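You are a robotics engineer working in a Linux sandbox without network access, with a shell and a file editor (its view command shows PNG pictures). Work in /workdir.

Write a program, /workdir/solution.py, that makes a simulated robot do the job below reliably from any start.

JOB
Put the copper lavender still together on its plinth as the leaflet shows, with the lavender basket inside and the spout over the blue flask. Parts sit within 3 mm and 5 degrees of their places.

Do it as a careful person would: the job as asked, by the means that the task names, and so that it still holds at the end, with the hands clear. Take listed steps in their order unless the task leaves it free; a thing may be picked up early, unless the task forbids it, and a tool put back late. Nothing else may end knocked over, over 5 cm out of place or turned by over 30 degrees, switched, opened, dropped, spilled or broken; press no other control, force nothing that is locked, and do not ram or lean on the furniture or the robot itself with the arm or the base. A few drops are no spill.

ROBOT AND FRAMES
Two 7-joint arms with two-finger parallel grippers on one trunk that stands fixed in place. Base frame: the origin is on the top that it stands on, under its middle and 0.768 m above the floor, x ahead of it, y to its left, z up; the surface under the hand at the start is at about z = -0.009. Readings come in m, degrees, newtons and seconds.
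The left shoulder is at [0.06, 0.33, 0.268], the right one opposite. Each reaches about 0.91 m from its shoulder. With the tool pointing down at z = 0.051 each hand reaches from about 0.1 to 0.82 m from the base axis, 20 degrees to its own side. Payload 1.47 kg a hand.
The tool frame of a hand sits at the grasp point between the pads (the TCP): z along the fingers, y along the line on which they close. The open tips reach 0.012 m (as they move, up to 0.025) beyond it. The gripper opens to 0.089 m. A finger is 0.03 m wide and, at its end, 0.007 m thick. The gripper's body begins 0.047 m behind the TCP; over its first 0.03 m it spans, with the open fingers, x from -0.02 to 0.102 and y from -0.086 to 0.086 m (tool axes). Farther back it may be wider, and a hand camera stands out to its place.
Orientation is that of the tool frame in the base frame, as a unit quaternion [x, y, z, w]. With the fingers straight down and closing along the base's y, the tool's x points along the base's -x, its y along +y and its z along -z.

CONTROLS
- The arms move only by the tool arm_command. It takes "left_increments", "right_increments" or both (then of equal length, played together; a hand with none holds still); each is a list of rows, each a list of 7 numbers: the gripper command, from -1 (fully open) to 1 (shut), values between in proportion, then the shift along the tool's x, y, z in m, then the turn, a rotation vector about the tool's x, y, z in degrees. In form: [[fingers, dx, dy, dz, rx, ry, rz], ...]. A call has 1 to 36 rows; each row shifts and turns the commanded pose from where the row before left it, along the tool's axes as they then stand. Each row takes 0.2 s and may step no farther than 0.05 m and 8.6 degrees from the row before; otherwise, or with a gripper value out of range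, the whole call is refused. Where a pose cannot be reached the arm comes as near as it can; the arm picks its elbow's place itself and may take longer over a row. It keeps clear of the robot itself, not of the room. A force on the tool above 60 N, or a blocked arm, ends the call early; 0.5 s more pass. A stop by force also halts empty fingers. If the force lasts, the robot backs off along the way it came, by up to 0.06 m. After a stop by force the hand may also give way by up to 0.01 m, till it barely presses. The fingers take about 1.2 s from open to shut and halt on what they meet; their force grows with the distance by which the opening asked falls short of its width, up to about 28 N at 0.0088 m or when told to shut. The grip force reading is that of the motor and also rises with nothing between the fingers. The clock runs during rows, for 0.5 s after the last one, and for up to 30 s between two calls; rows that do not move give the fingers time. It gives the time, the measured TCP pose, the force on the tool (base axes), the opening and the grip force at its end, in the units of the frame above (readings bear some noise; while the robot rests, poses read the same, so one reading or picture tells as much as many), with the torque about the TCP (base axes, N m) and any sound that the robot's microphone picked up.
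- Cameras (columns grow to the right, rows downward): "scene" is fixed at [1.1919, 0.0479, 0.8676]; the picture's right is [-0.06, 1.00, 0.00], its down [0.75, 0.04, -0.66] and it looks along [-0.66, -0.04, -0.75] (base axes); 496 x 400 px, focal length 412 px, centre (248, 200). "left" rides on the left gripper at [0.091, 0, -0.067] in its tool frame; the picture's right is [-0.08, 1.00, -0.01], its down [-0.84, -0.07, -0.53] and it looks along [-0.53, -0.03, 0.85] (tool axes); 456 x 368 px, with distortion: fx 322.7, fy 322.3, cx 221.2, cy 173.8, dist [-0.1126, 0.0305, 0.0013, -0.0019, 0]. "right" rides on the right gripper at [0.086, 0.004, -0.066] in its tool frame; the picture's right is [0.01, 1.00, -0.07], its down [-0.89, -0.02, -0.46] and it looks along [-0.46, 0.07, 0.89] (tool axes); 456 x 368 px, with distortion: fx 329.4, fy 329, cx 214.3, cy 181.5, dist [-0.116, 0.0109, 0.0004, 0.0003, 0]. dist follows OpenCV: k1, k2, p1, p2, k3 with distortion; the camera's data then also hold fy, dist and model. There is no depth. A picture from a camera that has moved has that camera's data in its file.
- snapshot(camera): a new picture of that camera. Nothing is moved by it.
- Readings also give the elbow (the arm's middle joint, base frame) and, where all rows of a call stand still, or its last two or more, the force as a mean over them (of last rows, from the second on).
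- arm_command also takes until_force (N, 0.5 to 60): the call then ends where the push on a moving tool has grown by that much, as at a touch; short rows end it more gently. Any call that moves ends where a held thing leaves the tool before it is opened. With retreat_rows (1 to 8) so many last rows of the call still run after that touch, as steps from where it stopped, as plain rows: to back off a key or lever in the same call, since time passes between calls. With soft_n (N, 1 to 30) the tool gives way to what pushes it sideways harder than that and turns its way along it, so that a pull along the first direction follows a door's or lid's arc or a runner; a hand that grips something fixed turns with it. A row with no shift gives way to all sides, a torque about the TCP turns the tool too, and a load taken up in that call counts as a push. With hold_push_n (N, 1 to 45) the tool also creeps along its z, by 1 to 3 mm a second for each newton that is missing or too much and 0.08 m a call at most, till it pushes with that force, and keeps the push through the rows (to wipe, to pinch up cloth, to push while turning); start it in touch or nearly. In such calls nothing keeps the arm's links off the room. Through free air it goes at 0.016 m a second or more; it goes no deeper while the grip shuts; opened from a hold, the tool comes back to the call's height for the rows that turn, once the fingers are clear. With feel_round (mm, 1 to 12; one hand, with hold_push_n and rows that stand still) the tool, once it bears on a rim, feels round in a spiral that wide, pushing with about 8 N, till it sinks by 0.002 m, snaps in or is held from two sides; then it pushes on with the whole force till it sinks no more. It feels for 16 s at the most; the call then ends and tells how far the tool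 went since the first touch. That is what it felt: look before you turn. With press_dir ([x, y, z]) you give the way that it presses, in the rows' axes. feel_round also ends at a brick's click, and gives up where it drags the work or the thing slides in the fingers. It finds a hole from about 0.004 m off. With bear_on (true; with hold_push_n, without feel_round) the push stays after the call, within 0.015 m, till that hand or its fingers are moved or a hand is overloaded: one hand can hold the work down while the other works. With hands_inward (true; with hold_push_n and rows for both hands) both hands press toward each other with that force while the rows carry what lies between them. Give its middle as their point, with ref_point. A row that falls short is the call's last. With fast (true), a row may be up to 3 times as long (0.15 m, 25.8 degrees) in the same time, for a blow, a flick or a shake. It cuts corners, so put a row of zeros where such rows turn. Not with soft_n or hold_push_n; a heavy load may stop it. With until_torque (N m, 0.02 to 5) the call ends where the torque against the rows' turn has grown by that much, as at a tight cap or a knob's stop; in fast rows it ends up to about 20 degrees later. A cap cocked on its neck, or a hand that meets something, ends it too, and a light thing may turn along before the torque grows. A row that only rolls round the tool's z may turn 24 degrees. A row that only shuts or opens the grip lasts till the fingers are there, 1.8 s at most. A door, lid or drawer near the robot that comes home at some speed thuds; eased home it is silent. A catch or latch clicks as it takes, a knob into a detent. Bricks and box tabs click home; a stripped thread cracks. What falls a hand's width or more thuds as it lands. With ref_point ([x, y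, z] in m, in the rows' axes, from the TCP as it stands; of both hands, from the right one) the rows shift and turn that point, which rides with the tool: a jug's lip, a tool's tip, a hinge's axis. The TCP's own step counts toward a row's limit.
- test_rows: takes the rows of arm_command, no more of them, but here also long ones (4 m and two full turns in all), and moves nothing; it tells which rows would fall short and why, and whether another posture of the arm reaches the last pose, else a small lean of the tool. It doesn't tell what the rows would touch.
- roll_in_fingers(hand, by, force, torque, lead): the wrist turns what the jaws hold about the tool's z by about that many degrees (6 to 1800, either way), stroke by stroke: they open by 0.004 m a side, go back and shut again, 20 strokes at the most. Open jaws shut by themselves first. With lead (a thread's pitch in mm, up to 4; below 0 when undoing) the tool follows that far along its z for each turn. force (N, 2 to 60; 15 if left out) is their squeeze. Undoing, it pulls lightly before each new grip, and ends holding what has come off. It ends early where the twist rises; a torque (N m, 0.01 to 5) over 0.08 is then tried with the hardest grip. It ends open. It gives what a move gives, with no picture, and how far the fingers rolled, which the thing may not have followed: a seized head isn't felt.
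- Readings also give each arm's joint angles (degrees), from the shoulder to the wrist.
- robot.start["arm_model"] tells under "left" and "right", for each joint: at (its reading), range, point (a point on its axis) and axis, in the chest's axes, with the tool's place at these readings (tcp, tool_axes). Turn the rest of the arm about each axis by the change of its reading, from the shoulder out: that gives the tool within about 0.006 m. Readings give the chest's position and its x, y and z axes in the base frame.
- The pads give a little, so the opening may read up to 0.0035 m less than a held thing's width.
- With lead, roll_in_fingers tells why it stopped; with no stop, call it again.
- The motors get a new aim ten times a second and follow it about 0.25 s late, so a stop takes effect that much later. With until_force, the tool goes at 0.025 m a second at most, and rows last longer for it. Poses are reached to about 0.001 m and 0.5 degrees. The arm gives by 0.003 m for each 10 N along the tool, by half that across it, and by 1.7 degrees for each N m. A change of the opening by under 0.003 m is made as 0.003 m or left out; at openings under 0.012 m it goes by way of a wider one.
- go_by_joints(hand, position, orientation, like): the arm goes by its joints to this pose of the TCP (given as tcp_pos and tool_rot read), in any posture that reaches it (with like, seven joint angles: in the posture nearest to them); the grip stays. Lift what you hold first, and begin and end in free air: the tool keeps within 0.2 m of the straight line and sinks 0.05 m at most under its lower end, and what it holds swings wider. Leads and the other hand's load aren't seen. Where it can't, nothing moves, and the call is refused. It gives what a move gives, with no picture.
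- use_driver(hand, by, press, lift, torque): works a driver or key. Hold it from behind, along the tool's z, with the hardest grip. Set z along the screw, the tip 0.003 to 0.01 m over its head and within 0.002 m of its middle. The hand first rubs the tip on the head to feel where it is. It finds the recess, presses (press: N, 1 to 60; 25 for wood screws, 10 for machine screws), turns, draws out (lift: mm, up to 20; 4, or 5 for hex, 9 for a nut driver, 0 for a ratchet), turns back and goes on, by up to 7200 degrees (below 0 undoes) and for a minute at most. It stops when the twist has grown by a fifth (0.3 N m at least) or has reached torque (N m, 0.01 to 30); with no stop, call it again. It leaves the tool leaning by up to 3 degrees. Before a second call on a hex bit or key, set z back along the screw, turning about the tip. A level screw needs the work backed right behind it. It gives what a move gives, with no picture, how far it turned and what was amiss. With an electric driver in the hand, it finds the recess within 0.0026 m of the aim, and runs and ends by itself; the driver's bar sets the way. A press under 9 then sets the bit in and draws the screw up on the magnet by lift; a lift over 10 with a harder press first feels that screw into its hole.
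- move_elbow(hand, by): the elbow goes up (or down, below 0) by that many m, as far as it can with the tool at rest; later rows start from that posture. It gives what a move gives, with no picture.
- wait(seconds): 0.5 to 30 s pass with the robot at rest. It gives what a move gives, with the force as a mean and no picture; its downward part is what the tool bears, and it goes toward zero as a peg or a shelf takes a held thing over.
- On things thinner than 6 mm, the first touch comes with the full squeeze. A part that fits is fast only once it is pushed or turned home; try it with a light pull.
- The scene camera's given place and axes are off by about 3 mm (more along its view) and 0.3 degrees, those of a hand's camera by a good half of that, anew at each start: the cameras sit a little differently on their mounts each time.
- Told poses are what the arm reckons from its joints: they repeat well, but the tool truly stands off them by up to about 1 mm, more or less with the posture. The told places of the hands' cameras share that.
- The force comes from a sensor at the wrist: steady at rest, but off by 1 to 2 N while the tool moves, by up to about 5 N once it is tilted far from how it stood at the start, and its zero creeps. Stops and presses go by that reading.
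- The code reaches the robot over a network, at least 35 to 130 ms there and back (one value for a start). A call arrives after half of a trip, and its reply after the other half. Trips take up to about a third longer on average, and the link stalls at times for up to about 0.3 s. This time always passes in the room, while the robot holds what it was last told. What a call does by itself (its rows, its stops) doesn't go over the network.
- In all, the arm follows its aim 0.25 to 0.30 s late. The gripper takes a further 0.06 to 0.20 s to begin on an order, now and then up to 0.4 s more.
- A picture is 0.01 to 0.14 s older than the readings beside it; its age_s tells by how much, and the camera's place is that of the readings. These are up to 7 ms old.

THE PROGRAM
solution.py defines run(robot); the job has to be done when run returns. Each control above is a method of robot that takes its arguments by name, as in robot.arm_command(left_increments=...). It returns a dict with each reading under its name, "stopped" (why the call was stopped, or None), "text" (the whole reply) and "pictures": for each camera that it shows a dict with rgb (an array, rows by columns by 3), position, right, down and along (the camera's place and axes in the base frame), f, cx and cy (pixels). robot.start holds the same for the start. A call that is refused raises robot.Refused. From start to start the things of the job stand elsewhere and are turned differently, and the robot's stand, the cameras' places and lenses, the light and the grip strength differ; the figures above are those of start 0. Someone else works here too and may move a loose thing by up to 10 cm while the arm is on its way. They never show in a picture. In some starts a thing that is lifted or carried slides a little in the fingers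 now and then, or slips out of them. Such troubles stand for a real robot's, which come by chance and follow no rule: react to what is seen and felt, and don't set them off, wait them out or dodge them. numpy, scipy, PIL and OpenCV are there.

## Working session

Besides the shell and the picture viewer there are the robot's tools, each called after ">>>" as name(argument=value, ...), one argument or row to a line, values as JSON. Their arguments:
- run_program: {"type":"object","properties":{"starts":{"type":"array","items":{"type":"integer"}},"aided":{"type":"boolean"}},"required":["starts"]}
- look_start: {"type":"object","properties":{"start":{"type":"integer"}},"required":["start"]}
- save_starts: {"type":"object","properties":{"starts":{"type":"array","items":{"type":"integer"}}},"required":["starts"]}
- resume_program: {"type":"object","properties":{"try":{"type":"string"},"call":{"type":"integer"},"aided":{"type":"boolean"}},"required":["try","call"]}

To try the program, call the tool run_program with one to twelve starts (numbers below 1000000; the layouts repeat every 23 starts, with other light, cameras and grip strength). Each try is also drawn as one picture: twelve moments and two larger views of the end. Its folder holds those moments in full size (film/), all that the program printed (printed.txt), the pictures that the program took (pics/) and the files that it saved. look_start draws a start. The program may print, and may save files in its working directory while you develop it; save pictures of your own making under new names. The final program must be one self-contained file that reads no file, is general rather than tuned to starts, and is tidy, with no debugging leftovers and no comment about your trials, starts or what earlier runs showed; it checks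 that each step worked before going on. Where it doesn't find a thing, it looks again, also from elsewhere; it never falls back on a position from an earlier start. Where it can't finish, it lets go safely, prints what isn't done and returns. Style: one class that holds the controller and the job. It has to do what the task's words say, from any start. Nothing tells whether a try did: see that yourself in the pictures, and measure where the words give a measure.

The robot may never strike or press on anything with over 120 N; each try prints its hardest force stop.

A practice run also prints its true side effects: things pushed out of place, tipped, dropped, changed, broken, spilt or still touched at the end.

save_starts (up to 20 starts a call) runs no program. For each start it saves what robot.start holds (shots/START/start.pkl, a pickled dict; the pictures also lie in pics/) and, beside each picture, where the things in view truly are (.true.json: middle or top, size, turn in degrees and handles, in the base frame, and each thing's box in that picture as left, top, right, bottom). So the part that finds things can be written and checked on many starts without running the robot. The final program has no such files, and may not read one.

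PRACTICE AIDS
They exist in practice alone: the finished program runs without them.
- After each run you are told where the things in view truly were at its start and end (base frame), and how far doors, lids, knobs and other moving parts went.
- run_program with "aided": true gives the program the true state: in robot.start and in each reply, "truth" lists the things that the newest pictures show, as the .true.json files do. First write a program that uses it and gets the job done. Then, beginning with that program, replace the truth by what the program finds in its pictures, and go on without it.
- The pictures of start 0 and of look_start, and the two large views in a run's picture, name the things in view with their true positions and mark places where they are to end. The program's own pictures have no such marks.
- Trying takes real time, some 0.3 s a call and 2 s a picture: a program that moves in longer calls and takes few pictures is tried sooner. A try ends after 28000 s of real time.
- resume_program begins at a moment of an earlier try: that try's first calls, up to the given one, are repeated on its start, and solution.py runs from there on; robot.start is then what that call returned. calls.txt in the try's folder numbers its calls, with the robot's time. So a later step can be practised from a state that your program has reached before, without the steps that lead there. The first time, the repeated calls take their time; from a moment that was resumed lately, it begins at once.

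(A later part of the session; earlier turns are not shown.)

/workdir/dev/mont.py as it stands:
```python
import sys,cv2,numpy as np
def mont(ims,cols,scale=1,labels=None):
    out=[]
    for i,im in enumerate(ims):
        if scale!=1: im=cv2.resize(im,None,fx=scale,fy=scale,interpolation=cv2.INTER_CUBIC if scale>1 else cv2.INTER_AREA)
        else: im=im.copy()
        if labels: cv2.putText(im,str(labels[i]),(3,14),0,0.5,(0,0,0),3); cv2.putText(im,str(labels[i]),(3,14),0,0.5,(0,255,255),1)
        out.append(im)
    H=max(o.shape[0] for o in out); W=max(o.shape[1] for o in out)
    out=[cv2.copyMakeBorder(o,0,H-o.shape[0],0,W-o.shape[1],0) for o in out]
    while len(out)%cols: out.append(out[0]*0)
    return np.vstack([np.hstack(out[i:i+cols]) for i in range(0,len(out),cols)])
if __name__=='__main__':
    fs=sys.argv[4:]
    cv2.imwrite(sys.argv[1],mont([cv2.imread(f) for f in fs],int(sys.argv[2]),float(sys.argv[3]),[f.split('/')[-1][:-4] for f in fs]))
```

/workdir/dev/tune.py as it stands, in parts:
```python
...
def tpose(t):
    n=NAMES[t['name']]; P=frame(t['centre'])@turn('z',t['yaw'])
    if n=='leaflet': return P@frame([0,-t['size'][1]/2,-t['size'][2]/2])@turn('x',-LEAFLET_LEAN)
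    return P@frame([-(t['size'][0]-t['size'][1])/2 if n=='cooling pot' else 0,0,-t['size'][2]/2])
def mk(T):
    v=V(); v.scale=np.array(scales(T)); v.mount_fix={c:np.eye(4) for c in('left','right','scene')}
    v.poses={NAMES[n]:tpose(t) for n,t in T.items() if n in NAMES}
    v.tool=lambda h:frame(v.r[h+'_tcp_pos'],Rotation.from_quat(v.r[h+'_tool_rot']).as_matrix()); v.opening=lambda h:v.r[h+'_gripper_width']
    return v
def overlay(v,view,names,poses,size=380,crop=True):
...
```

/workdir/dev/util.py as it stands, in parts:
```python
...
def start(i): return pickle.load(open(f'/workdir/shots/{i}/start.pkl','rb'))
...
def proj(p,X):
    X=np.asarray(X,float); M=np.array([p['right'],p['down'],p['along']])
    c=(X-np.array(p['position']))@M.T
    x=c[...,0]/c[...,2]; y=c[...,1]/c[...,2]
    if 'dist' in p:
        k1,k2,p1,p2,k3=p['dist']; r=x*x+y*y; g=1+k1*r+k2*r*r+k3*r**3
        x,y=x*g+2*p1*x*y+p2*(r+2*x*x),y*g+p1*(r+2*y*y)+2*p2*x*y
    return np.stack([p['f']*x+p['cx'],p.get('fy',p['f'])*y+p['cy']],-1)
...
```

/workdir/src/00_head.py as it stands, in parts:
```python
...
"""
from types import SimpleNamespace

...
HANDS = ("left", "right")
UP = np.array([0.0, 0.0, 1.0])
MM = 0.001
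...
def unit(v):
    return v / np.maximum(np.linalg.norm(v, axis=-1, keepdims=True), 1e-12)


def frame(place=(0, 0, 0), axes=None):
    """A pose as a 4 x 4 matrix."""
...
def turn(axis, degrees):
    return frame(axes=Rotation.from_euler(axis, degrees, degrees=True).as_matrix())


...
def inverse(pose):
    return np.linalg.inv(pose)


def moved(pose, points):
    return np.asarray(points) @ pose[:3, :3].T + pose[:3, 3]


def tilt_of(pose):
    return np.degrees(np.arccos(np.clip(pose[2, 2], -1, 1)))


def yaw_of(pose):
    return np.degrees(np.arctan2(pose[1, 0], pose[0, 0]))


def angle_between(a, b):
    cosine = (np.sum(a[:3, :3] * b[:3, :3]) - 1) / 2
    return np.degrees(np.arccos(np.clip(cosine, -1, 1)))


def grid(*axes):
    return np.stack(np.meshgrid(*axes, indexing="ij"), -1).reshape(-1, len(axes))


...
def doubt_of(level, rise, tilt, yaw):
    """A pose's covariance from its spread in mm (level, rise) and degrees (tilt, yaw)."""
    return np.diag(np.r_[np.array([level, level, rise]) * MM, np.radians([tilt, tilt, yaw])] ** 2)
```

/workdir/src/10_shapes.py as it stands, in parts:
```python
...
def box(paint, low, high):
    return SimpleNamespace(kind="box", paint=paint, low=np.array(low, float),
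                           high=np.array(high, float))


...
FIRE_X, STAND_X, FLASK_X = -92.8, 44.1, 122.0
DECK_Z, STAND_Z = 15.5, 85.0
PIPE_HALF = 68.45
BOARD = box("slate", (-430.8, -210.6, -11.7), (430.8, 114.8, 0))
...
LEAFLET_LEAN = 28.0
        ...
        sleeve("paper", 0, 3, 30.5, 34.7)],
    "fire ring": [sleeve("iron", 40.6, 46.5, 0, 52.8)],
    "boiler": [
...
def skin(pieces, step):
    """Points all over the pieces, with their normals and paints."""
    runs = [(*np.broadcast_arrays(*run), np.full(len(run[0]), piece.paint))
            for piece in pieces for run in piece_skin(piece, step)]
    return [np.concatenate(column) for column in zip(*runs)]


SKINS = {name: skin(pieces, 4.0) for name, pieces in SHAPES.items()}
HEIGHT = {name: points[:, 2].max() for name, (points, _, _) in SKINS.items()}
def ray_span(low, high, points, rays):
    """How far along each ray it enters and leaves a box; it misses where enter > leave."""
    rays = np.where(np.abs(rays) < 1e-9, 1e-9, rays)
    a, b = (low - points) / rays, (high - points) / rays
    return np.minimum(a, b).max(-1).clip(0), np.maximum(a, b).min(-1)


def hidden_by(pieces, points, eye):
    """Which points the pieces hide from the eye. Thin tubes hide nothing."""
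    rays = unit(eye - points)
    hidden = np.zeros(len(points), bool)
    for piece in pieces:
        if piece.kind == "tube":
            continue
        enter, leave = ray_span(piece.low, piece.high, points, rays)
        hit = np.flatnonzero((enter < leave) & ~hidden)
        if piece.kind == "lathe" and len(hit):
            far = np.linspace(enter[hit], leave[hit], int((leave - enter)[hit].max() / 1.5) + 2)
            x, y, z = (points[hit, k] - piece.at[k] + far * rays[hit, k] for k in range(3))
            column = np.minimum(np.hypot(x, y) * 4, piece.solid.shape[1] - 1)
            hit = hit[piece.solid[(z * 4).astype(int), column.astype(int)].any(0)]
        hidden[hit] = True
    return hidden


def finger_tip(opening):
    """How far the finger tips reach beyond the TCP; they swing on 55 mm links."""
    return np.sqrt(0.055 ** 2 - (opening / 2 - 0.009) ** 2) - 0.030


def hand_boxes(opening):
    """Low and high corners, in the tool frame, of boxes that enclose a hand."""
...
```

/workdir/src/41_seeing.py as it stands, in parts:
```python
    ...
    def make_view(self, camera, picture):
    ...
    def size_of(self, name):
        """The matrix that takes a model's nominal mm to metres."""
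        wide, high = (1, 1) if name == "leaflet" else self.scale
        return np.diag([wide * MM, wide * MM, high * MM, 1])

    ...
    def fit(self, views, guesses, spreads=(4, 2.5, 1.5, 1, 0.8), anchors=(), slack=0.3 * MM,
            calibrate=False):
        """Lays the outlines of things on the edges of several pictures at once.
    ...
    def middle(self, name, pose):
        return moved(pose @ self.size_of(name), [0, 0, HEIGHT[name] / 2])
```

View /workdir/v/a.png

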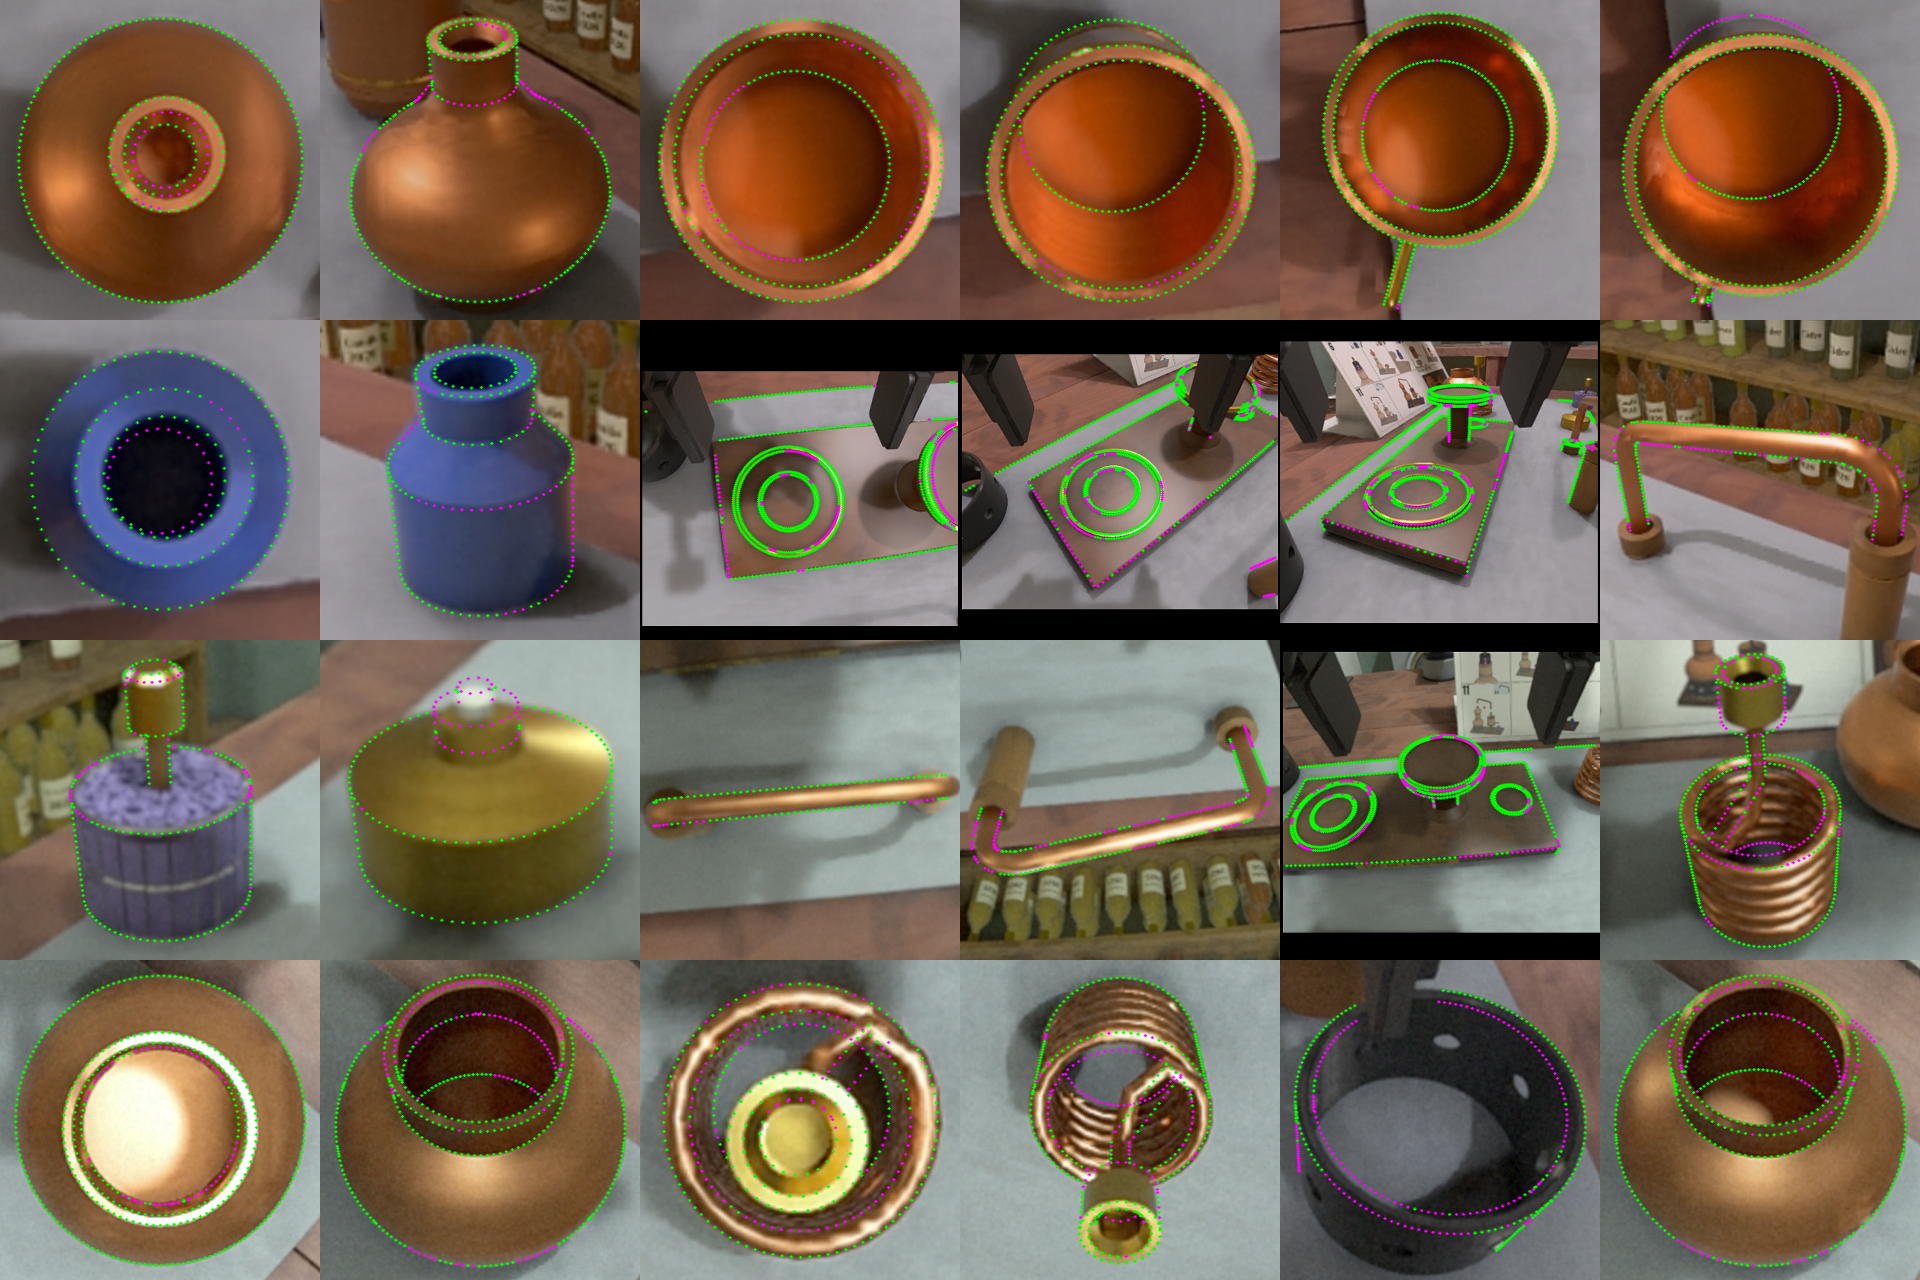

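```bash
cd /workdir && python3 - <<'E'
import sys; sys.path.insert(0,'dev')
from util import *
ims=[]
for i in (0,21,11,2):
    p=start(i)['pictures']['scene']; im=cv2.resize(p['rgb'][:,:,::-1],None,fx=2,fy=2,interpolation=cv2.INTER_CUBIC)
    for x,col in((0,(0,0,255)),(-0.05,(0,255,0)),(-0.1,(255,255,0))):
        for z in np.arange(0,0.7,0.05): cv2.circle(im,tuple(np.int32(proj(p,[x,0,z])*2)),2,col,-1)
    c=int(np.clip(proj(p,[0,0,.2])[0]*2,130,800)); y=int(max(0,proj(p,[0,0,0])[1]*2-330))
    ims.append(im[y:y+380,c-130:c+130])
cv2.imwrite('v/a.png',mont(ims,4))
E
```

```text
(no output)
```

View /workdir/v/a.png

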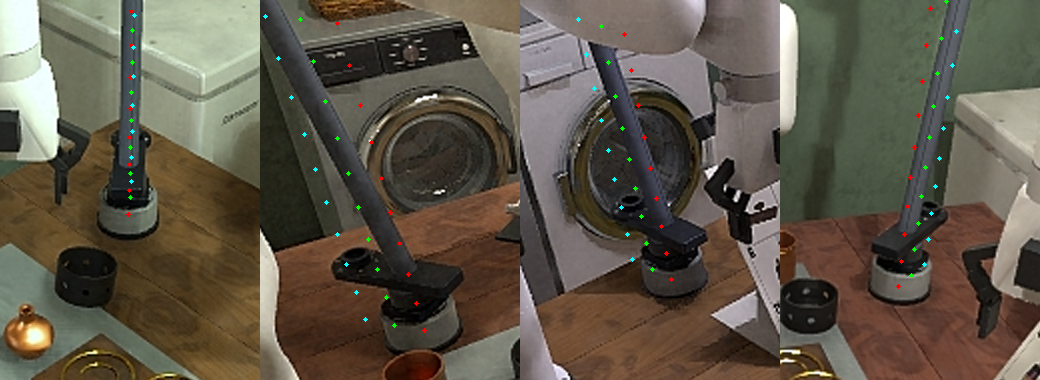

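```bash
cd /workdir && python3 - <<'E'
s=open('src/10_shapes.py').read()
s=s.replace('''        enter, leave = ray_span(piece.low, piece.high, points, rays)
''','''        top = piece.high - (3 * UP if piece.kind == "box" else 0)
        enter, leave = ray_span(piece.low, top, points, rays)
''')
s+='''@cache
def hand_skin(opening_mm):
    """Points on a hand in its tool frame, closest together on the fingers."""
    steps = (6, 8, 8, 2, 2, 3, 3, 5, 5, 6, 6)
    return MM * np.vstack([skin([box("hand", *corners / MM)], step)[0]
                           for corners, step in zip(hand_boxes(opening_mm * MM), steps)])


# ---------------------------------------------------------------- the job's data

def grip(width, height, depth, floor, lean, cost=0.0, spare=24, at=(0, 0), yaws=None):
    """A family of grasps, in the part's nominal mm.

    The pads close on that width at that height, depth back from their tips, which stay above
    floor. The hand may lean by so many degrees about its closing line and comes in with spare
    more than the width. A round part is taken from any side, at is then turned along.
    """
    return SimpleNamespace(width=width, height=height, depth=depth, floor=floor, lean=lean,
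                           cost=cost, spare=spare, at=at, yaws=yaws)


def part(place, on, sink, grips, keyed=False):
    """Where a part belongs (x, z), what it rests on, how deep its seat is and how to take it."""
    return SimpleNamespace(place=(place[0], 0, place[1]), on=on, sink=sink, grips=grips, keyed=keyed)


BOILER_Z = DECK_Z + 52.8 - 7
COLUMN_Z = BOILER_Z + 77 - 11.5
DOME_Z = COLUMN_Z + 64.4 - 11.5

# In the leaflet's order.
PARTS = {
    "burner": part((FIRE_X, DECK_Z), "station", 4, [grip(47.8, 12, 7, 5.5, 20)]),
    "fire ring": part((FIRE_X, DECK_Z), "station", 4, [grip(5.9, 40, 14, 22, 40, at=(0, 43.5))]),
    "boiler": part((FIRE_X, BOILER_Z), "fire ring", 7, [grip(56, 69, 7, 61.5, 25)]),
    "column": part((FIRE_X, COLUMN_Z), "boiler", 12, [grip(56.4, 48, 14, 20, 50)]),
    "basket": part((FIRE_X, COLUMN_Z + 12.5), "column", 52, [grip(13.4, 57, 7, 40, 30)]),
    "dome": part((FIRE_X, DOME_Z), "column", 14, [grip(21.8, 70, 6, 63.5, 25)]),
    "flask": part((FLASK_X, DECK_Z), "station", 4, [grip(38.2, 19, 9, 6, 50)]),
    "cooling pot": part((STAND_X, STAND_Z), "station", 5, [grip(72.7, 56, 14, 28, 50)], keyed=True),
    "coil": part((STAND_X, STAND_Z + 3), "cooling pot", 69, [grip(21.8, 107, 9, 80, 30)], keyed=True),
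    "pipe": part((FIRE_X + PIPE_HALF, STAND_Z + 3 + 102), "coil", 14,
                 [grip(10.6, 86, 10, 60, 30, yaws=(0, 180))], keyed=True),
}


'''
open('src/10_shapes.py','w').write(s)
s=open('src/00_head.py').read().replace('from types','from functools import cache\nfrom types')
open('src/00_head.py','w').write(s)
E
cat > src/30_arm.py <<'E'
# ---------------------------------------------------------------- arms

FULL_OPENING = 0.089
FINGERS_DOWN = frame(axes=np.diag([-1.0, 1.0, -1.0]))
JOINT_LOW = np.array([-150, -85, -120, 34, -150, -75, -163])
JOINT_HIGH = np.array([150, 100, 120, 166, 150, 150, 163])
MAST = [(0, 0, 0.05, 0.07)] + [(-0.16 * up, 0, 0.1 + up, 0.025) for up in np.arange(0, 0.8, 0.03)]


def hand_attitude(heading, lean):
    """Fingers down and the camera facing the heading; lean tips the fingers that way."""
    return turn("z", heading) @ turn("y", -lean) @ FINGERS_DOWN


def arm_from(model, chest, hand):
    points = moved(chest, model["point"])
    return SimpleNamespace(
        at=np.array(model["at"]), points=points, shoulder=points[0],
        axes=unit(np.array(model["axis"])) @ chest[:3, :3].T,
        tool=chest @ frame(model["tcp"], Rotation.from_matrix(model["tool_axes"]).as_matrix().T),
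        mirror=np.array([-1, 1, -1, 1, -1, 1, -1]) if hand == "left" else np.ones(7))


def forward(arm, joints):
    """Tool poses, joint points and joint axes for rows of joint angles."""
    angles = np.radians(np.atleast_2d(joints) - arm.at)
    turned, shift = np.tile(np.eye(3), (len(angles), 1, 1)), np.zeros((len(angles), 3))
    points, axes = [], []
    for point, axis, angle in zip(arm.points, arm.axes, angles.T[..., None, None]):
        points.append(turned @ point + shift)
        axes.append(turned @ axis)
        cross = np.cross(np.eye(3), axis)
        turned = turned @ (np.eye(3) + np.sin(angle) * cross + (1 - np.cos(angle)) * (cross @ cross))
        shift = points[-1] - turned @ point
    motion = np.tile(np.eye(4), (len(angles), 1, 1))
    motion[:, :3, :3], motion[:, :3, 3] = turned, shift
    return motion @ arm.tool, np.stack(points, 1), np.stack(axes, 1)


def solve(arm, tools, seed=None):
    """Joint angles with the elbow up for tool poses, and which poses are reached."""
    tools = np.asarray(tools)
    joints = np.tile([0.0, 10, 0, 110, 0, 60, 0], (len(tools), 1))
    if seed is None:
        wrist = tools[:, :3, 3] - 0.247 * tools[:, :3, 2] - arm.shoulder
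        joints[:, 0] = np.degrees(np.arctan2(wrist[:, 1], wrist[:, 0]))
        heading = np.degrees(np.arctan2(-tools[:, 0, 1], tools[:, 1, 1]))
        joints[:, 6] = (joints[:, 0] - heading) % 360 - 180
        joints *= arm.mirror
    else:
        joints[:] = seed
    busy = np.arange(len(tools))
    for _ in range(18):
        reached, points, axes = forward(arm, joints[busy])
        twist = tools[busy, :3, :3] @ reached[:, :3, :3].transpose(0, 2, 1)
        miss = np.hstack([tools[busy, :3, 3] - reached[:, :3, 3],
                          0.3 * Rotation.from_matrix(twist).as_rotvec()])
        rates = np.concatenate([np.cross(axes, reached[:, None, :3, 3] - points), 0.3 * axes], 2)
        square = rates.transpose(0, 2, 1) @ rates + 2e-4 * np.eye(6)
        step = np.degrees(rates @ np.linalg.solve(square, miss[..., None]))[..., 0]
        step *= 20 / np.abs(step).max(1, keepdims=True).clip(20)
        unsolved = np.linalg.norm(miss, axis=1) > 1e-4
        busy = busy[unsolved]
        joints[busy] = np.clip(joints[busy] + step[unsolved], JOINT_LOW, JOINT_HIGH)
        if not len(busy):
            break
    return joints, ~np.isin(np.arange(len(tools)), busy)


def strain(joints):
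    """A cost for postures that are twisted, folded up or stretched out."""
    _, lift, swivel, elbow, roll, _, spin = np.moveaxis(joints, -1, 0)
    return ((spin / 150) ** 4 + (roll / 90) ** 2 + (swivel / 70) ** 2
            + (np.maximum(55 - elbow, 0) / 15) ** 2 + (np.maximum(elbow - 152, 0) / 10) ** 2
            + (np.maximum(-50 - lift, 0) / 25) ** 2)


def arm_balls(arm, joints):
    """Balls (x, y, z, radius) round the links: 4 upper arm, 8 forearm, then wrist and hand."""
    tools, points, axes = forward(arm, joints)
    shoulder, elbow, wrist = points[:, 0], points[:, 3], points[:, 4]
    forearm = axes[:, 4] * np.sum((elbow - wrist) * axes[:, 4], 1, keepdims=True)
    balls = [(shoulder + share * (elbow - shoulder), 0.075) for share in (0.25, 0.5, 0.75, 1)]
    balls += [(wrist + share * forearm, 0.058) for share in np.linspace(1, 0.125, 8)]
    balls += [(wrist, 0.07)]
    balls += [(tools[:, :3, 3] - back * tools[:, :3, 2], 0.052) for back in (0.26, 0.22, 0.18)]
    return np.stack([np.c_[centre, np.full(len(centre), radius)] for centre, radius in balls], 1)


def ball_gap(points, balls):
    """The distance from each point to the nearest of the balls."""
    squared = (np.sum(points ** 2, -1)[..., None] - 2 * points @ balls[:, :3].T
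               + np.sum(balls[:, :3] ** 2, 1))
    return (np.sqrt(np.abs(squared)) - balls[:, 3]).min(-1)


def backed(tool, distance):
    return tool @ frame((0, 0, -distance))


def lifted(pose, height):
    return frame(UP * height) @ pose


class Mishap(Exception):
    """A step did not work out; the text tells what was seen or felt."""


E
cat > src/40_class.py <<'E'
class StillBuilder:
    """Drives the robot and does the job."""

    def __init__(self, robot):
        self.robot = robot
        self.reading = robot.start
        chest = frame(self.reading["chest position"], np.array(self.reading["chest axes"]).T)
        self.arms = {hand: arm_from(robot.start["arm_model"][hand], chest, hand) for hand in HANDS}
        self.fingers = dict.fromkeys(HANDS, -1.0)
        self.mount_fix = {camera: np.eye(4) for camera in (*HANDS, "scene")}
        self.mounts = {}
        self.scale = np.ones(2)
        self.poses = {}
        self.placed = []
        self.held = None

    # ------------------------------------------------------------ controller

    def tool(self, hand):
        return frame(self.reading[hand + "_tcp_pos"],
                     Rotation.from_quat(self.reading[hand + "_tool_rot"]).as_matrix())

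    def opening(self, hand):
        return self.reading[hand + "_gripper_width"]

    def joints(self, hand):
        return np.array(self.reading[hand + "_joint angles"])

    def wrench(self, hand):
        return np.r_[self.reading[hand + "_contact_force"], self.reading[hand + "_moment"]]

    def send(self, hand, rows, **options):
        """Plays rows of shifts and turns; tells whether they were stopped."""
        rows = [[self.fingers[hand], *map(float, row)] for row in rows]
        for first in range(0, len(rows), 36):
            self.reading = self.robot.arm_command(
                **{hand + "_increments": rows[first:first + 36]}, **options)
            if self.held and self.held.hand == hand:
                self.check_hold()
            if self.reading["stopped"]:
                return True
        return False

    def check_hold(self):
        held = self.held
        if ("left the tool" in (self.reading["stopped"] or "")
                or self.opening(held.hand) < 0.4 * held.width):
            self.poses[held.name] = self.tool(held.hand) @ held.grip
            self.held = None
            raise Mishap(f"the {held.name} slipped out of the fingers")

    def drive(self, hand, tools, pace=0.04, **options):
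        """Takes the tool through the poses, at most pace a row; tells whether it was stopped."""
        rows, here = [], self.tool(hand)
        for there in tools:
            shift = there[:3, 3] - here[:3, 3]
            rotvec = Rotation.from_matrix(here[:3, :3].T @ there[:3, :3]).as_rotvec(degrees=True)
            count = int(max(np.linalg.norm(shift) / pace, np.linalg.norm(rotvec) / 8.4)) + 1
            for k in range(count):
                axes = here[:3, :3] @ Rotation.from_rotvec(rotvec * k / count, degrees=True).as_matrix()
                rows.append(np.r_[shift @ axes, rotvec] / count)
            here = there
        return self.send(hand, rows, **options)

    def rest(self, hand):
        """Stands still for a moment and gives the mean force and torque."""
        self.send(hand, np.zeros((2, 6)))
        return self.wrench(hand)

    def set_fingers(self, hand, opening):
        self.fingers[hand] = float(np.clip(1 - 2 * opening / FULL_OPENING, -1, 1))

    def settle_at(self, hand, tool):
        """Trims the tool onto a pose close by."""
        for _ in range(4):
            here = self.tool(hand)
            if np.linalg.norm((here - tool)[:3, 3]) < 0.3 * MM and angle_between(here, tool) < 0.25:
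                return
            self.drive(hand, [tool], pace=0.01)

    def go_by_joints(self, hand, tool, joints):
        self.reading = self.robot.go_by_joints(
            hand=hand, position=tool[:3, 3].tolist(), like=joints.tolist(),
            orientation=Rotation.from_matrix(tool[:3, :3]).as_quat().tolist())

    def travel(self, hand, tool):
        """Takes a hand through free air to a pose, clear of all that is known."""
        tools, joints = self.route(hand, tool)
        if self.drive(hand, tools, pace=0.049):
            raise Mishap(f"the {hand} arm was stopped on its way")
        planned_elbow = forward(self.arms[hand], joints)[1][0, 3]
        astray = np.linalg.norm(planned_elbow - self.reading[hand + "_elbow"]) > 0.05
        if astray or not self.arrived(hand, tool):
            try:
                self.go_by_joints(hand, tool, joints)
            except self.robot.Refused:
                pass
        if not self.arrived(hand, tool):
            raise Mishap(f"the {hand} hand did not reach its pose")

    def arrived(self, hand, tool):
        here = self.tool(hand)
        return np.linalg.norm((here - tool)[:3, 3]) < 4 * MM and angle_between(here, tool) < 2

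    def park(self, hand):
        side = 1 if hand == "left" else -1
        tool = frame((0.32, 0.52 * side, 0.42)) @ hand_attitude(180 + 35 * side, 0)
        if not self.arrived(hand, tool):
            self.travel(hand, tool)

    def snapshot(self, camera):
        return self.make_view(camera, self.robot.snapshot(camera=camera)["pictures"][camera])

    # ------------------------------------------------------------ planning

    def points_of(self, name, pose):
        return moved(pose @ self.size_of(name), SKINS[name][0])

    def on_station(self, place):
        """The upright pose at a place given in the station's nominal mm."""
        return self.poses["station"] @ frame(moved(self.size_of("station"), place))

    def table_height(self):
        return self.on_station(BOARD.low)[2, 3]

    def surroundings(self, hand, without=None):
        """What a hand has to keep clear of: the things as points and the robot as balls."""
        skipped = (without, self.held and self.held.name)
        points = np.vstack([self.points_of(name, pose) for name, pose in self.poses.items()
                            if name not in skipped])
        other = HANDS[hand == "left"]
        fixed = MAST + [(*arm.shoulder[:2], height, 0.07) for arm in self.arms.values()
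                        for height in np.arange(0, 0.3, 0.04)]
        balls = np.vstack([fixed, arm_balls(self.arms[other], self.joints(other))[0],
                           [*moved(self.tool(other), (0.02, 0, -0.07)), 0.12]])
        return SimpleNamespace(tree=cKDTree(points), balls=balls)

    def gaps(self, hand, tools, joints, opening, around, load=None, far=0.04):
        """For each pose, how far the hand, its load and the arm are from anything, up to far."""
        tools = np.asarray(tools)
        points = hand_skin(round(opening / MM))
        if load is not None:
            points = np.vstack([points, load])
        points = points @ tools[:, :3, :3].transpose(0, 2, 1) + tools[:, None, :3, 3]
        links = arm_balls(self.arms[hand], joints)
        centres, radii = links[..., :3], links[..., 3]
        return np.min(np.broadcast_arrays(
            far, around.tree.query(points, distance_upper_bound=far)[0].min(1),
            points[..., 2].min(1) - self.table_height(),
            ball_gap(points[:, ::5], around.balls).min(1) / 2,
            (around.tree.query(centres, distance_upper_bound=0.12)[0] - radii).min(1) / 2,
            (ball_gap(centres, around.balls) - radii)[:, 6:].min(1) / 2), axis=0)

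    def raised(self, hand, tool, joints, height):
        """The pose and joints nearest to these with the TCP at least that high."""
        if tool[2, 3] >= height:
            return tool, joints
        arm = self.arms[hand]
        inward = unit((arm.shoulder - tool[:3, 3]) * [1, 1, 0])
        tools = [frame(UP * (height - tool[2, 3]) + inward * pull) @ tool
                 for pull in sorted(np.arange(-0.2, 0.3, 0.02), key=abs)]
        solved, reached = solve(arm, tools, joints)
        best = np.argmin(np.where(reached, strain(solved) + 0.3 * np.arange(len(tools)), np.inf))
        return (tools[best], solved[best]) if reached[best] else (tool, joints)

    def leg(self, hand, start, end):
        """Poses a row apart between two (pose, joints), on a straight line if the arm can."""
        arm, (here, first), (there, last) = self.arms[hand], start, end
        pace, spin = (0.03, 7.0) if self.held else (0.042, 8.0)
        curve_poses = forward(arm, np.linspace(first, last, 9))[0]
        turned = sum(map(angle_between, curve_poses, curve_poses[1:]))
        count = int(max(np.linalg.norm((there - here)[:3, 3]) / pace, turned / spin)) + 1
        joints = np.linspace(first, last, count + 1)[1:]
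        tools = forward(arm, joints)[0]
        tools[-1] = there
        straight = tools.copy()
        straight[:, :3, 3] = np.linspace(here[:3, 3], there[:3, 3], count + 1)[1:]
        solved, reached = solve(arm, straight, joints)
        return (straight, solved) if reached.all() else (tools, joints)

    def route(self, hand, tool):
        """The lowest clear way to a pose, and the joints at its end."""
        (joints,), (reached,) = solve(self.arms[hand], [tool])
        if not reached:
            raise Mishap(f"a pose is out of the {hand} hand's reach")
        start, end = (self.tool(hand), self.joints(hand)), (tool, joints)
        around, load = self.surroundings(hand), None
        opening = max(self.opening(hand), (1 - self.fingers[hand]) * FULL_OPENING / 2)
        if self.held and self.held.hand == hand:
            load = self.points_of(self.held.name, self.held.grip)[::3]
        ends = np.array([start[0], tool])
        end_gaps = self.gaps(hand, ends, [start[1], joints], opening, around, load)
        best = (-np.inf, None)
        for height in np.arange(ends[:, 2, 3].min(), 0.52, 0.035):
            stops = [start, self.raised(hand, *start, height), self.raised(hand, *end, height), end]
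            legs = [self.leg(hand, a, b) for a, b in zip(stops, stops[1:]) if a[0] is not b[0]]
            tools, postures = (np.concatenate(column) for column in zip(*legs))
            from_ends = np.linalg.norm(tools[:, None, :3, 3] - ends[:, :3, 3], axis=2)
            wanted = np.minimum((end_gaps + 0.15 * from_ends - 0.004).min(1), 0.022)
            margin = np.min(self.gaps(hand, tools, postures, opening, around, load, 0.025) - wanted)
            best = max(best, (margin, tools), key=lambda option: option[0])
            if margin > 0:
                break
        if best[0] < -0.015:
            raise Mishap(f"no clear way was found for the {hand} hand")
        return best[1], joints

    def look(self, target, distance, lean, hands=HANDS, unlike=()):
        """A picture of a point from a hand, from another side than the views in unlike."""
        attitudes = grid(np.arange(0, 360, 20), lean + np.array([-30, -15, 0, 15]), (1, 1.25, 1.6))
        options = []
        for hand in hands:
            tools = np.array([hand_attitude(heading, tip) for heading, tip, _ in attitudes])
            cameras = tools @ self.mounts[hand]
            eyes = target - distance * attitudes[:, 2:] * cameras[:, :3, 2]
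            tools[:, :3, 3] = eyes - cameras[:, :3, 3]
            joints, reached = solve(self.arms[hand], tools)
            cost = (strain(joints) + np.abs(attitudes[:, 1] - lean) / 25 + 4 * attitudes[:, 2]
                    + np.abs(joints - self.joints(hand)).max(1) / 150)
            for view in unlike:
                likeness = cameras[:, :3, 2] @ unit(target - view.pose[:3, 3])
                cost += np.maximum(45 - np.degrees(np.arccos(likeness.clip(-1, 1))), 0) / 8
            around = self.surroundings(hand)
            options += [(cost[k], hand, tools[k], joints[k], eyes[k], around)
                        for k in np.flatnonzero(reached & (tools[:, 2, 3] > 0.15))]
        for _, hand, tool, joints, eye, around in sorted(options, key=lambda option: option[0]):
            sight = np.linspace(eye, target + 0.075 * unit(eye - target), 12)
            if (around.tree.query(sight)[0].min() > 0.01
                    and self.gaps(hand, [tool], joints, FULL_OPENING, around)[0] > 0.025):
                self.set_fingers(hand, FULL_OPENING)
                self.travel(hand, tool)
                self.rest(hand)
                return self.snapshot(hand)
        raise Mishap("no place was found to look from")

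    def grasps_of(self, name):
        """All grasps of a part: the tool's pose in the part's frame, the widths and a cost."""
        wide, high = self.scale * MM
        for family in PARTS[name].grips:
            width = family.width * wide
            leans = np.r_[0:25:5, 30:family.lean + 1:10, family.lean]
            leans = np.unique(np.outer(leans[leans <= family.lean], (-1, 1)))
            for yaw, lean, side in grid(family.yaws or np.arange(0, 360, 15), leans,
                                        (-1, 1) if family.at[1] else (1,)):
                sine, cosine = np.sin(np.radians(lean)), np.cos(np.radians(lean))
                lacking = family.floor - (family.height - family.depth * cosine - 15.5 * abs(sine))
                aside = np.clip(lacking / max(abs(sine), 1e-6), 0, 8) * np.sign(lean)
                height = family.height + max(lacking - abs(aside * sine), 0)
                tool = (frame((family.at[0] * wide, 0, height * high)) @ hand_attitude(yaw, lean)
                        @ frame((-aside * MM, side * family.at[1] * wide,
                                 family.depth * MM - finger_tip(width))))
                yield SimpleNamespace(
                    tool=tool, width=width, wide=min(width + family.spare * MM, FULL_OPENING),
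                    cost=family.cost + abs(lean) / 15 + abs(aside) / 6)

    def choose_grasp(self, name, goals, hover):
        """The best hand, grasp and goal to take a part from where it is to one of the goals."""
        grasps = list(self.grasps_of(name))
        offsets = np.array([grasp.tool for grasp in grasps])
        picks, puts = self.poses[name] @ offsets, np.array(goals) @ offsets[:, None]
        options = []
        for hand in HANDS:
            cost = (np.array([grasp.cost for grasp in grasps])
                    + self.reach_cost(hand, picks) + self.reach_cost(hand, lifted(picks, 0.03))
                    + 0.3 * self.reach_cost(hand, backed(picks, 0.07)))
            usable = np.flatnonzero(np.isfinite(cost))
            if len(usable):
                cost = (cost[usable, None] + self.reach_cost(hand, puts[usable])
                        + self.reach_cost(hand, lifted(puts[usable], hover)))
                options += [(cost[i, k], hand, usable[i], k) for i, k in np.argwhere(np.isfinite(cost))]
        around = {hand: self.surroundings(hand, without=name) for hand in HANDS}
        known = {}

        def crowding(hand, tool, opening):
            key = (hand, round(opening, 3), *tool[:3].round(3).flat)
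            if key not in known:
                tools = [tool, backed(tool, 0.03), backed(tool, 0.07)]
                gap = self.gaps(hand, tools, solve(self.arms[hand], tools)[0], opening,
                                around[hand], far=0.02)
                known[key] = np.sum(0.02 / gap - 1) / 1.5 if gap.min() > 2.5 * MM else np.inf
            return known[key]

        best = SimpleNamespace(cost=np.inf)
        for cost, hand, i, k in sorted(options):
            if cost > best.cost or len(known) > (250 if best.cost < np.inf else 2500):
                break
            cost += crowding(hand, picks[i], grasps[i].wide)
            if cost < best.cost:
                cost += crowding(hand, puts[i, k], grasps[i].width + RELEASE)
            if cost < best.cost:
                best = SimpleNamespace(cost=cost, hand=hand, grasp=grasps[i], goal=goals[k])
        return best

    def reach_cost(self, hand, tools):
        """The arm's strain at each of an array of poses; infinite where it does not reach."""
        flat = tools.reshape(-1, 4, 4)
        _, first, back = np.unique(flat.round(4) + 0.0, axis=0, return_index=True, return_inverse=True)
        joints, reached = solve(self.arms[hand], flat[first])
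        return np.where(reached, strain(joints) / 2, np.inf)[back].reshape(tools.shape[:-2])

E
sed -i 's/^FULL_OPENING = 0.089/FULL_OPENING = 0.089\nRELEASE = 0.007/' src/30_arm.py
cat > src/45_job.py <<'E'
    # ------------------------------------------------------------ handling

    def place_of(self, name):
        return self.on_station(PARTS[name].place)

    def pick(self, name, hand, grasp):
        """Takes a part, looking at it again on the way in."""
        views = []
        self.set_fingers(hand, grasp.wide)
        self.travel(hand, backed(self.poses[name] @ grasp.tool, 0.07))
        self.rest(hand)
        views.append(self.snapshot(hand))
        tool = self.poses[name] @ grasp.tool
        if self.drive(hand, [tool], pace=0.012):
            raise Mishap(f"the hand met something on its way to the {name}")
        self.settle_at(hand, tool)
        views.append(self.snapshot(hand))
        self.set_fingers(hand, 0)
        self.rest(hand)
        if abs(self.opening(hand) - grasp.width) > 4.5 * MM:
            raise Mishap(f"the fingers did not close on the {name} as they should")
        self.held = SimpleNamespace(name=name, hand=hand, width=self.opening(hand),
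                                    grip=inverse(self.tool(hand)) @ self.poses[name])
        self.drive(hand, [lifted(self.tool(hand), 0.03)], pace=0.008)
        self.see_held()

    def see_held(self):
        held = self.held
        self.rest(held.hand)
        tool, view = self.tool(held.hand), self.snapshot(held.hand)
        pose = tool @ held.grip
        spin = 8 if PARTS[held.name].keyed else 0.01
        poses, _ = self.fit([view], {held.name: (pose, doubt_of(1.5, 1.5, 1, spin))},
                            spreads=(8, 5, 3, 2, 1.2, 1), slack=0.01 * MM)
        held.grip = inverse(tool) @ poses[held.name]

    def lower(self, hand, tool, free):
        """Goes down towards a pose until the load bears on something; tells whether it does."""
        return self.drive(hand, [tool], pace=0.003, until_force=5)

    def put(self, goal, sink):
        held = self.held
        hand, name = held.hand, held.name
        self.travel(hand, lifted(goal, sink + 0.015) @ inverse(held.grip))
        self.see_held()
        self.settle_at(hand, lifted(goal, sink + 0.004) @ inverse(held.grip))
        free = self.rest(hand)
        self.snapshot(hand)
        self.lower(hand, lifted(goal, -0.008) @ inverse(held.grip), free)
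        print('   short by', (self.tool(hand) @ held.grip - goal)[:3, 3] * 1000, self.wrench(hand) - free)
        self.snapshot(hand)
        self.poses[name] = self.tool(hand) @ held.grip
        self.held = None
        self.set_fingers(hand, held.width + RELEASE)
        self.rest(hand)
        self.drive(hand, [backed(self.tool(hand), 0.05)], pace=0.012)

    def inspect(self, name, hands=HANDS):
        target = self.middle(name, self.poses[name])
        views = [self.look(target, 0.2, -25, hands)]
        views.append(self.look(target, 0.2, 5, [views[0].camera], views))
        spin = 5 if PARTS[name].keyed else 0.01
        poses, support = self.fit(views, {name: (self.poses[name], doubt_of(3, 2, 2, spin))})
        self.poses.update(poses)

    def nearer_hand(self, point):
        return min(HANDS, key=lambda hand: abs(np.linalg.norm((point - self.arms[hand].shoulder)[:2]) - 0.42))

    def install(self, name):
        spec = PARTS[name]
        hand = self.nearer_hand(self.poses[name][:3, 3])
        self.park(HANDS[hand == "left"])
        self.inspect(name, [hand])
        goal = self.place_of(name)
        goals = [goal] if spec.keyed else [goal @ turn("z", yaw) for yaw in range(0, 360, 15)]
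        sink = spec.sink * MM * self.scale[1]
        plan = self.choose_grasp(name, goals, sink + 0.015)
        if plan.cost == np.inf:
            raise Mishap('no grasp')
        self.park(HANDS[plan.hand == "left"])
        self.pick(name, plan.hand, plan.grasp)
        self.put(plan.goal, sink + (0.035 if name == "fire ring" else 0))
        self.inspect(name, [plan.hand])

    def unwind(self, hand):
        """Raises a hand and brings its arm into the posture that all plans start from."""
        self.mounts[hand] = inverse(self.tool(hand)) @ self.snapshot(hand).told
        tool, _ = self.raised(hand, self.tool(hand), self.joints(hand), 0.36)
        self.drive(hand, [tool])
        side = 1 if hand == "left" else -1
        tool = frame((0.32, 0.52 * side, 0.42)) @ hand_attitude(180 + 35 * side, 0)
        self.go_by_joints(hand, tool, solve(self.arms[hand], [tool])[0][0])

    def survey(self):
        for hand in HANDS:
            self.unwind(hand)
        views = [self.snapshot("scene")]
        self.find_station(views[0])
        close = []
        for hand, side in (("right", -1), ("left", 1)):
            for x, y in ((380, 30), (330, -150), (120, -110)):
                views.append(self.look(self.on_station((side * x, y, 0))[:3, 3], 0.42, -25, [hand]))
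            own = []
            for x, lean in ((-20, -30), (-60, 0), (40, 0), (-20, 10)):
                own.append(self.look(self.on_station((x, 0, 40))[:3, 3], 0.25, lean, [hand], own))
            close += own
            self.park(hand)
        poses, _ = self.fit(views + close, {"station": (self.poses["station"], doubt_of(10, 10, 0.01, 2))}, calibrate=True)
        self.poses.update(poses)

    def build(self):
        self.survey()
        for name in PARTS:
            self.install(name)
        for hand in HANDS:
            self.park(hand)


def run(robot):
    StillBuilder(robot).build()
E
cat > dev/hooks.py <<'E'


# ---- development hooks
import pickle as _pk, time as _tm, traceback as _tb
np.set_printoptions(precision=2,suppress=True,linewidth=170)
_NAMES={'spirit burner':'burner','iron fire ring':'fire ring','copper boiler':'boiler','copper column':'column','lavender basket':'basket','onion dome':'dome','blue essence flask':'flask','cooling pot':'cooling pot','cooling coil':'coil','swan neck pipe':'pipe','still plinth':'station','leaflet':'leaflet'}
_T={}; _TAG=['']
def _tpose(n):
    t=_T[n]; P=frame(t['centre'])@turn('z',t['yaw'])
    if n=='leaflet': return P@frame([0,-t['size'][1]/2,-t['size'][2]/2])@turn('x',-LEAFLET_LEAN)
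    return P@frame([-(t['size'][0]-t['size'][1])/2 if n=='cooling pot' else 0,0,-t['size'][2]/2])
def _upd(r):
    for t in r.get('truth') or []:
        if t['name'] in _NAMES: _T[_NAMES[t['name']]]=t
def _err(self,n,P):
    if n not in _T: return ''
    t=_T[n]; c=moved(P@self.size_of(n),[22.27 if n=='cooling pot' else 0,0,HEIGHT[n]/2])
    return f"err {(c-t['centre'])*1000} tilt {tilt_of(P):.1f}/{t['tilt']}"+(f" dyaw {(yaw_of(P)-t['yaw']+180)%360-180:.1f}" if n=='station' or PARTS[n].keyed else '')
def _snapshot(self,camera):
    r=self.robot.snapshot(camera=camera); _upd(r); p=r['pictures'][camera]
    rec=dict(tag=_TAG[-1],camera=camera,pic=dict(p,rgb=cv2.imencode('.png',p['rgb'],[cv2.IMWRITE_PNG_COMPRESSION,1])[1]),truth=dict(_T),reading={k:v for k,v in self.reading.items() if k not in('pictures','truth','text')},
      poses=dict(self.poses),scale=self.scale.copy(),fix={k:v.copy() for k,v in self.mount_fix.items()},held=self.held and dict(vars(self.held)),placed=list(self.placed))
    with open('views.pkl','ab') as f: _pk.dump(rec,f)
    self._n=getattr(self,'_n',-1)+1
    return self.make_view(camera,p)
StillBuilder.snapshot=_snapshot
def _wrap(name,after=None):
    if not hasattr(StillBuilder,name): return
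    f=getattr(StillBuilder,name)
    def g(self,*a,**k):
        _TAG.append(name+':'+(a[0] if a and isinstance(a[0],str) else self.held.name if self.held else '')); t0=_tm.process_time()
        try: r=f(self,*a,**k)
        finally: tag=_TAG.pop()
        s=after and after(self,r,*a)
        if s is not None: print(f"[{self.reading['time']:.0f}s v{getattr(self,'_n',0)} cpu{_tm.process_time()-t0:.1f}] {tag} {s}",flush=True)
        return r
    setattr(StillBuilder,name,g)
def _off(self,n):
    d=inverse(self.place_of(n))@self.poses[n]
    return f" off {d[:3,3]*1000} tilt {tilt_of(d):.1f} yaw {yaw_of(d):.1f}" if np.linalg.norm(d[:3,3])<0.03 else f" at {self.poses[n][:3,3]*1000} tilt {tilt_of(self.poses[n]):.1f}"
_wrap('inspect',lambda s,r,n,*a:_err(s,n,s.poses[n])+_off(s,n))
_wrap('see_held',lambda s,r,*a:_err(s,s.held.name,s.tool(s.held.hand)@s.held.grip)+f" grip {s.held.grip[:3,3]*1000} {Rotation.from_matrix(FINGERS_DOWN[:3,:3]@s.held.grip[:3,:3]).as_euler('zyx',degrees=True)}")
_wrap('survey',lambda s,r:_err(s,'station',s.poses['station'])+f" scale {s.scale*100} fix {[s.mount_fix[h][:3,3]*1000 for h in HANDS]}")
_wrap('choose_grasp',lambda s,r,*a:f"cost {r.cost:.1f}"+(f" {r.hand} lean {180-tilt_of(r.grasp.tool):.0f} w {r.grasp.width*1000:.1f}" if r.cost<1e9 else ''))
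_wrap('pick',lambda s,r,n,h,*a:f"w {s.opening(h)*1000:.1f}")
_wrap('put')
_wrap('go_by_joints',lambda s,r,h,*a:f"{s.joints(h)}")
_mi=Mishap.__init__
def _mishap(self,*a): _mi(self,*a); print('   MISHAP',_TAG,*a,flush=True)
Mishap.__init__=_mishap
E
cat > dev/aid.py <<'E'
def _find_station(self,view):
    _upd(self.robot.start)
    self.poses={n:_tpose(n) for n in _T}
    self.scale=np.array([_T['station']['size'][0]/.316,_T['coil']['size'][2]/.1155])
StillBuilder.find_station=_find_station
E
cat > dev/build.py <<'E'
import sys,glob
s=''.join(open(f).read() for f in sorted(glob.glob('/workdir/src/*.py')))
for a in sys.argv[1:]: s+=open(f'/workdir/dev/{a}.py').read()
compile(s,'solution.py','exec'); open('/workdir/solution.py','w').write(s); print(len(s.splitlines()),'lines')
E
python3 dev/build.py hooks aid; df -h /workdir | tail -1
```

```text
1140 lines
/dev/vda        252G  1.6G   80G   2% /
```

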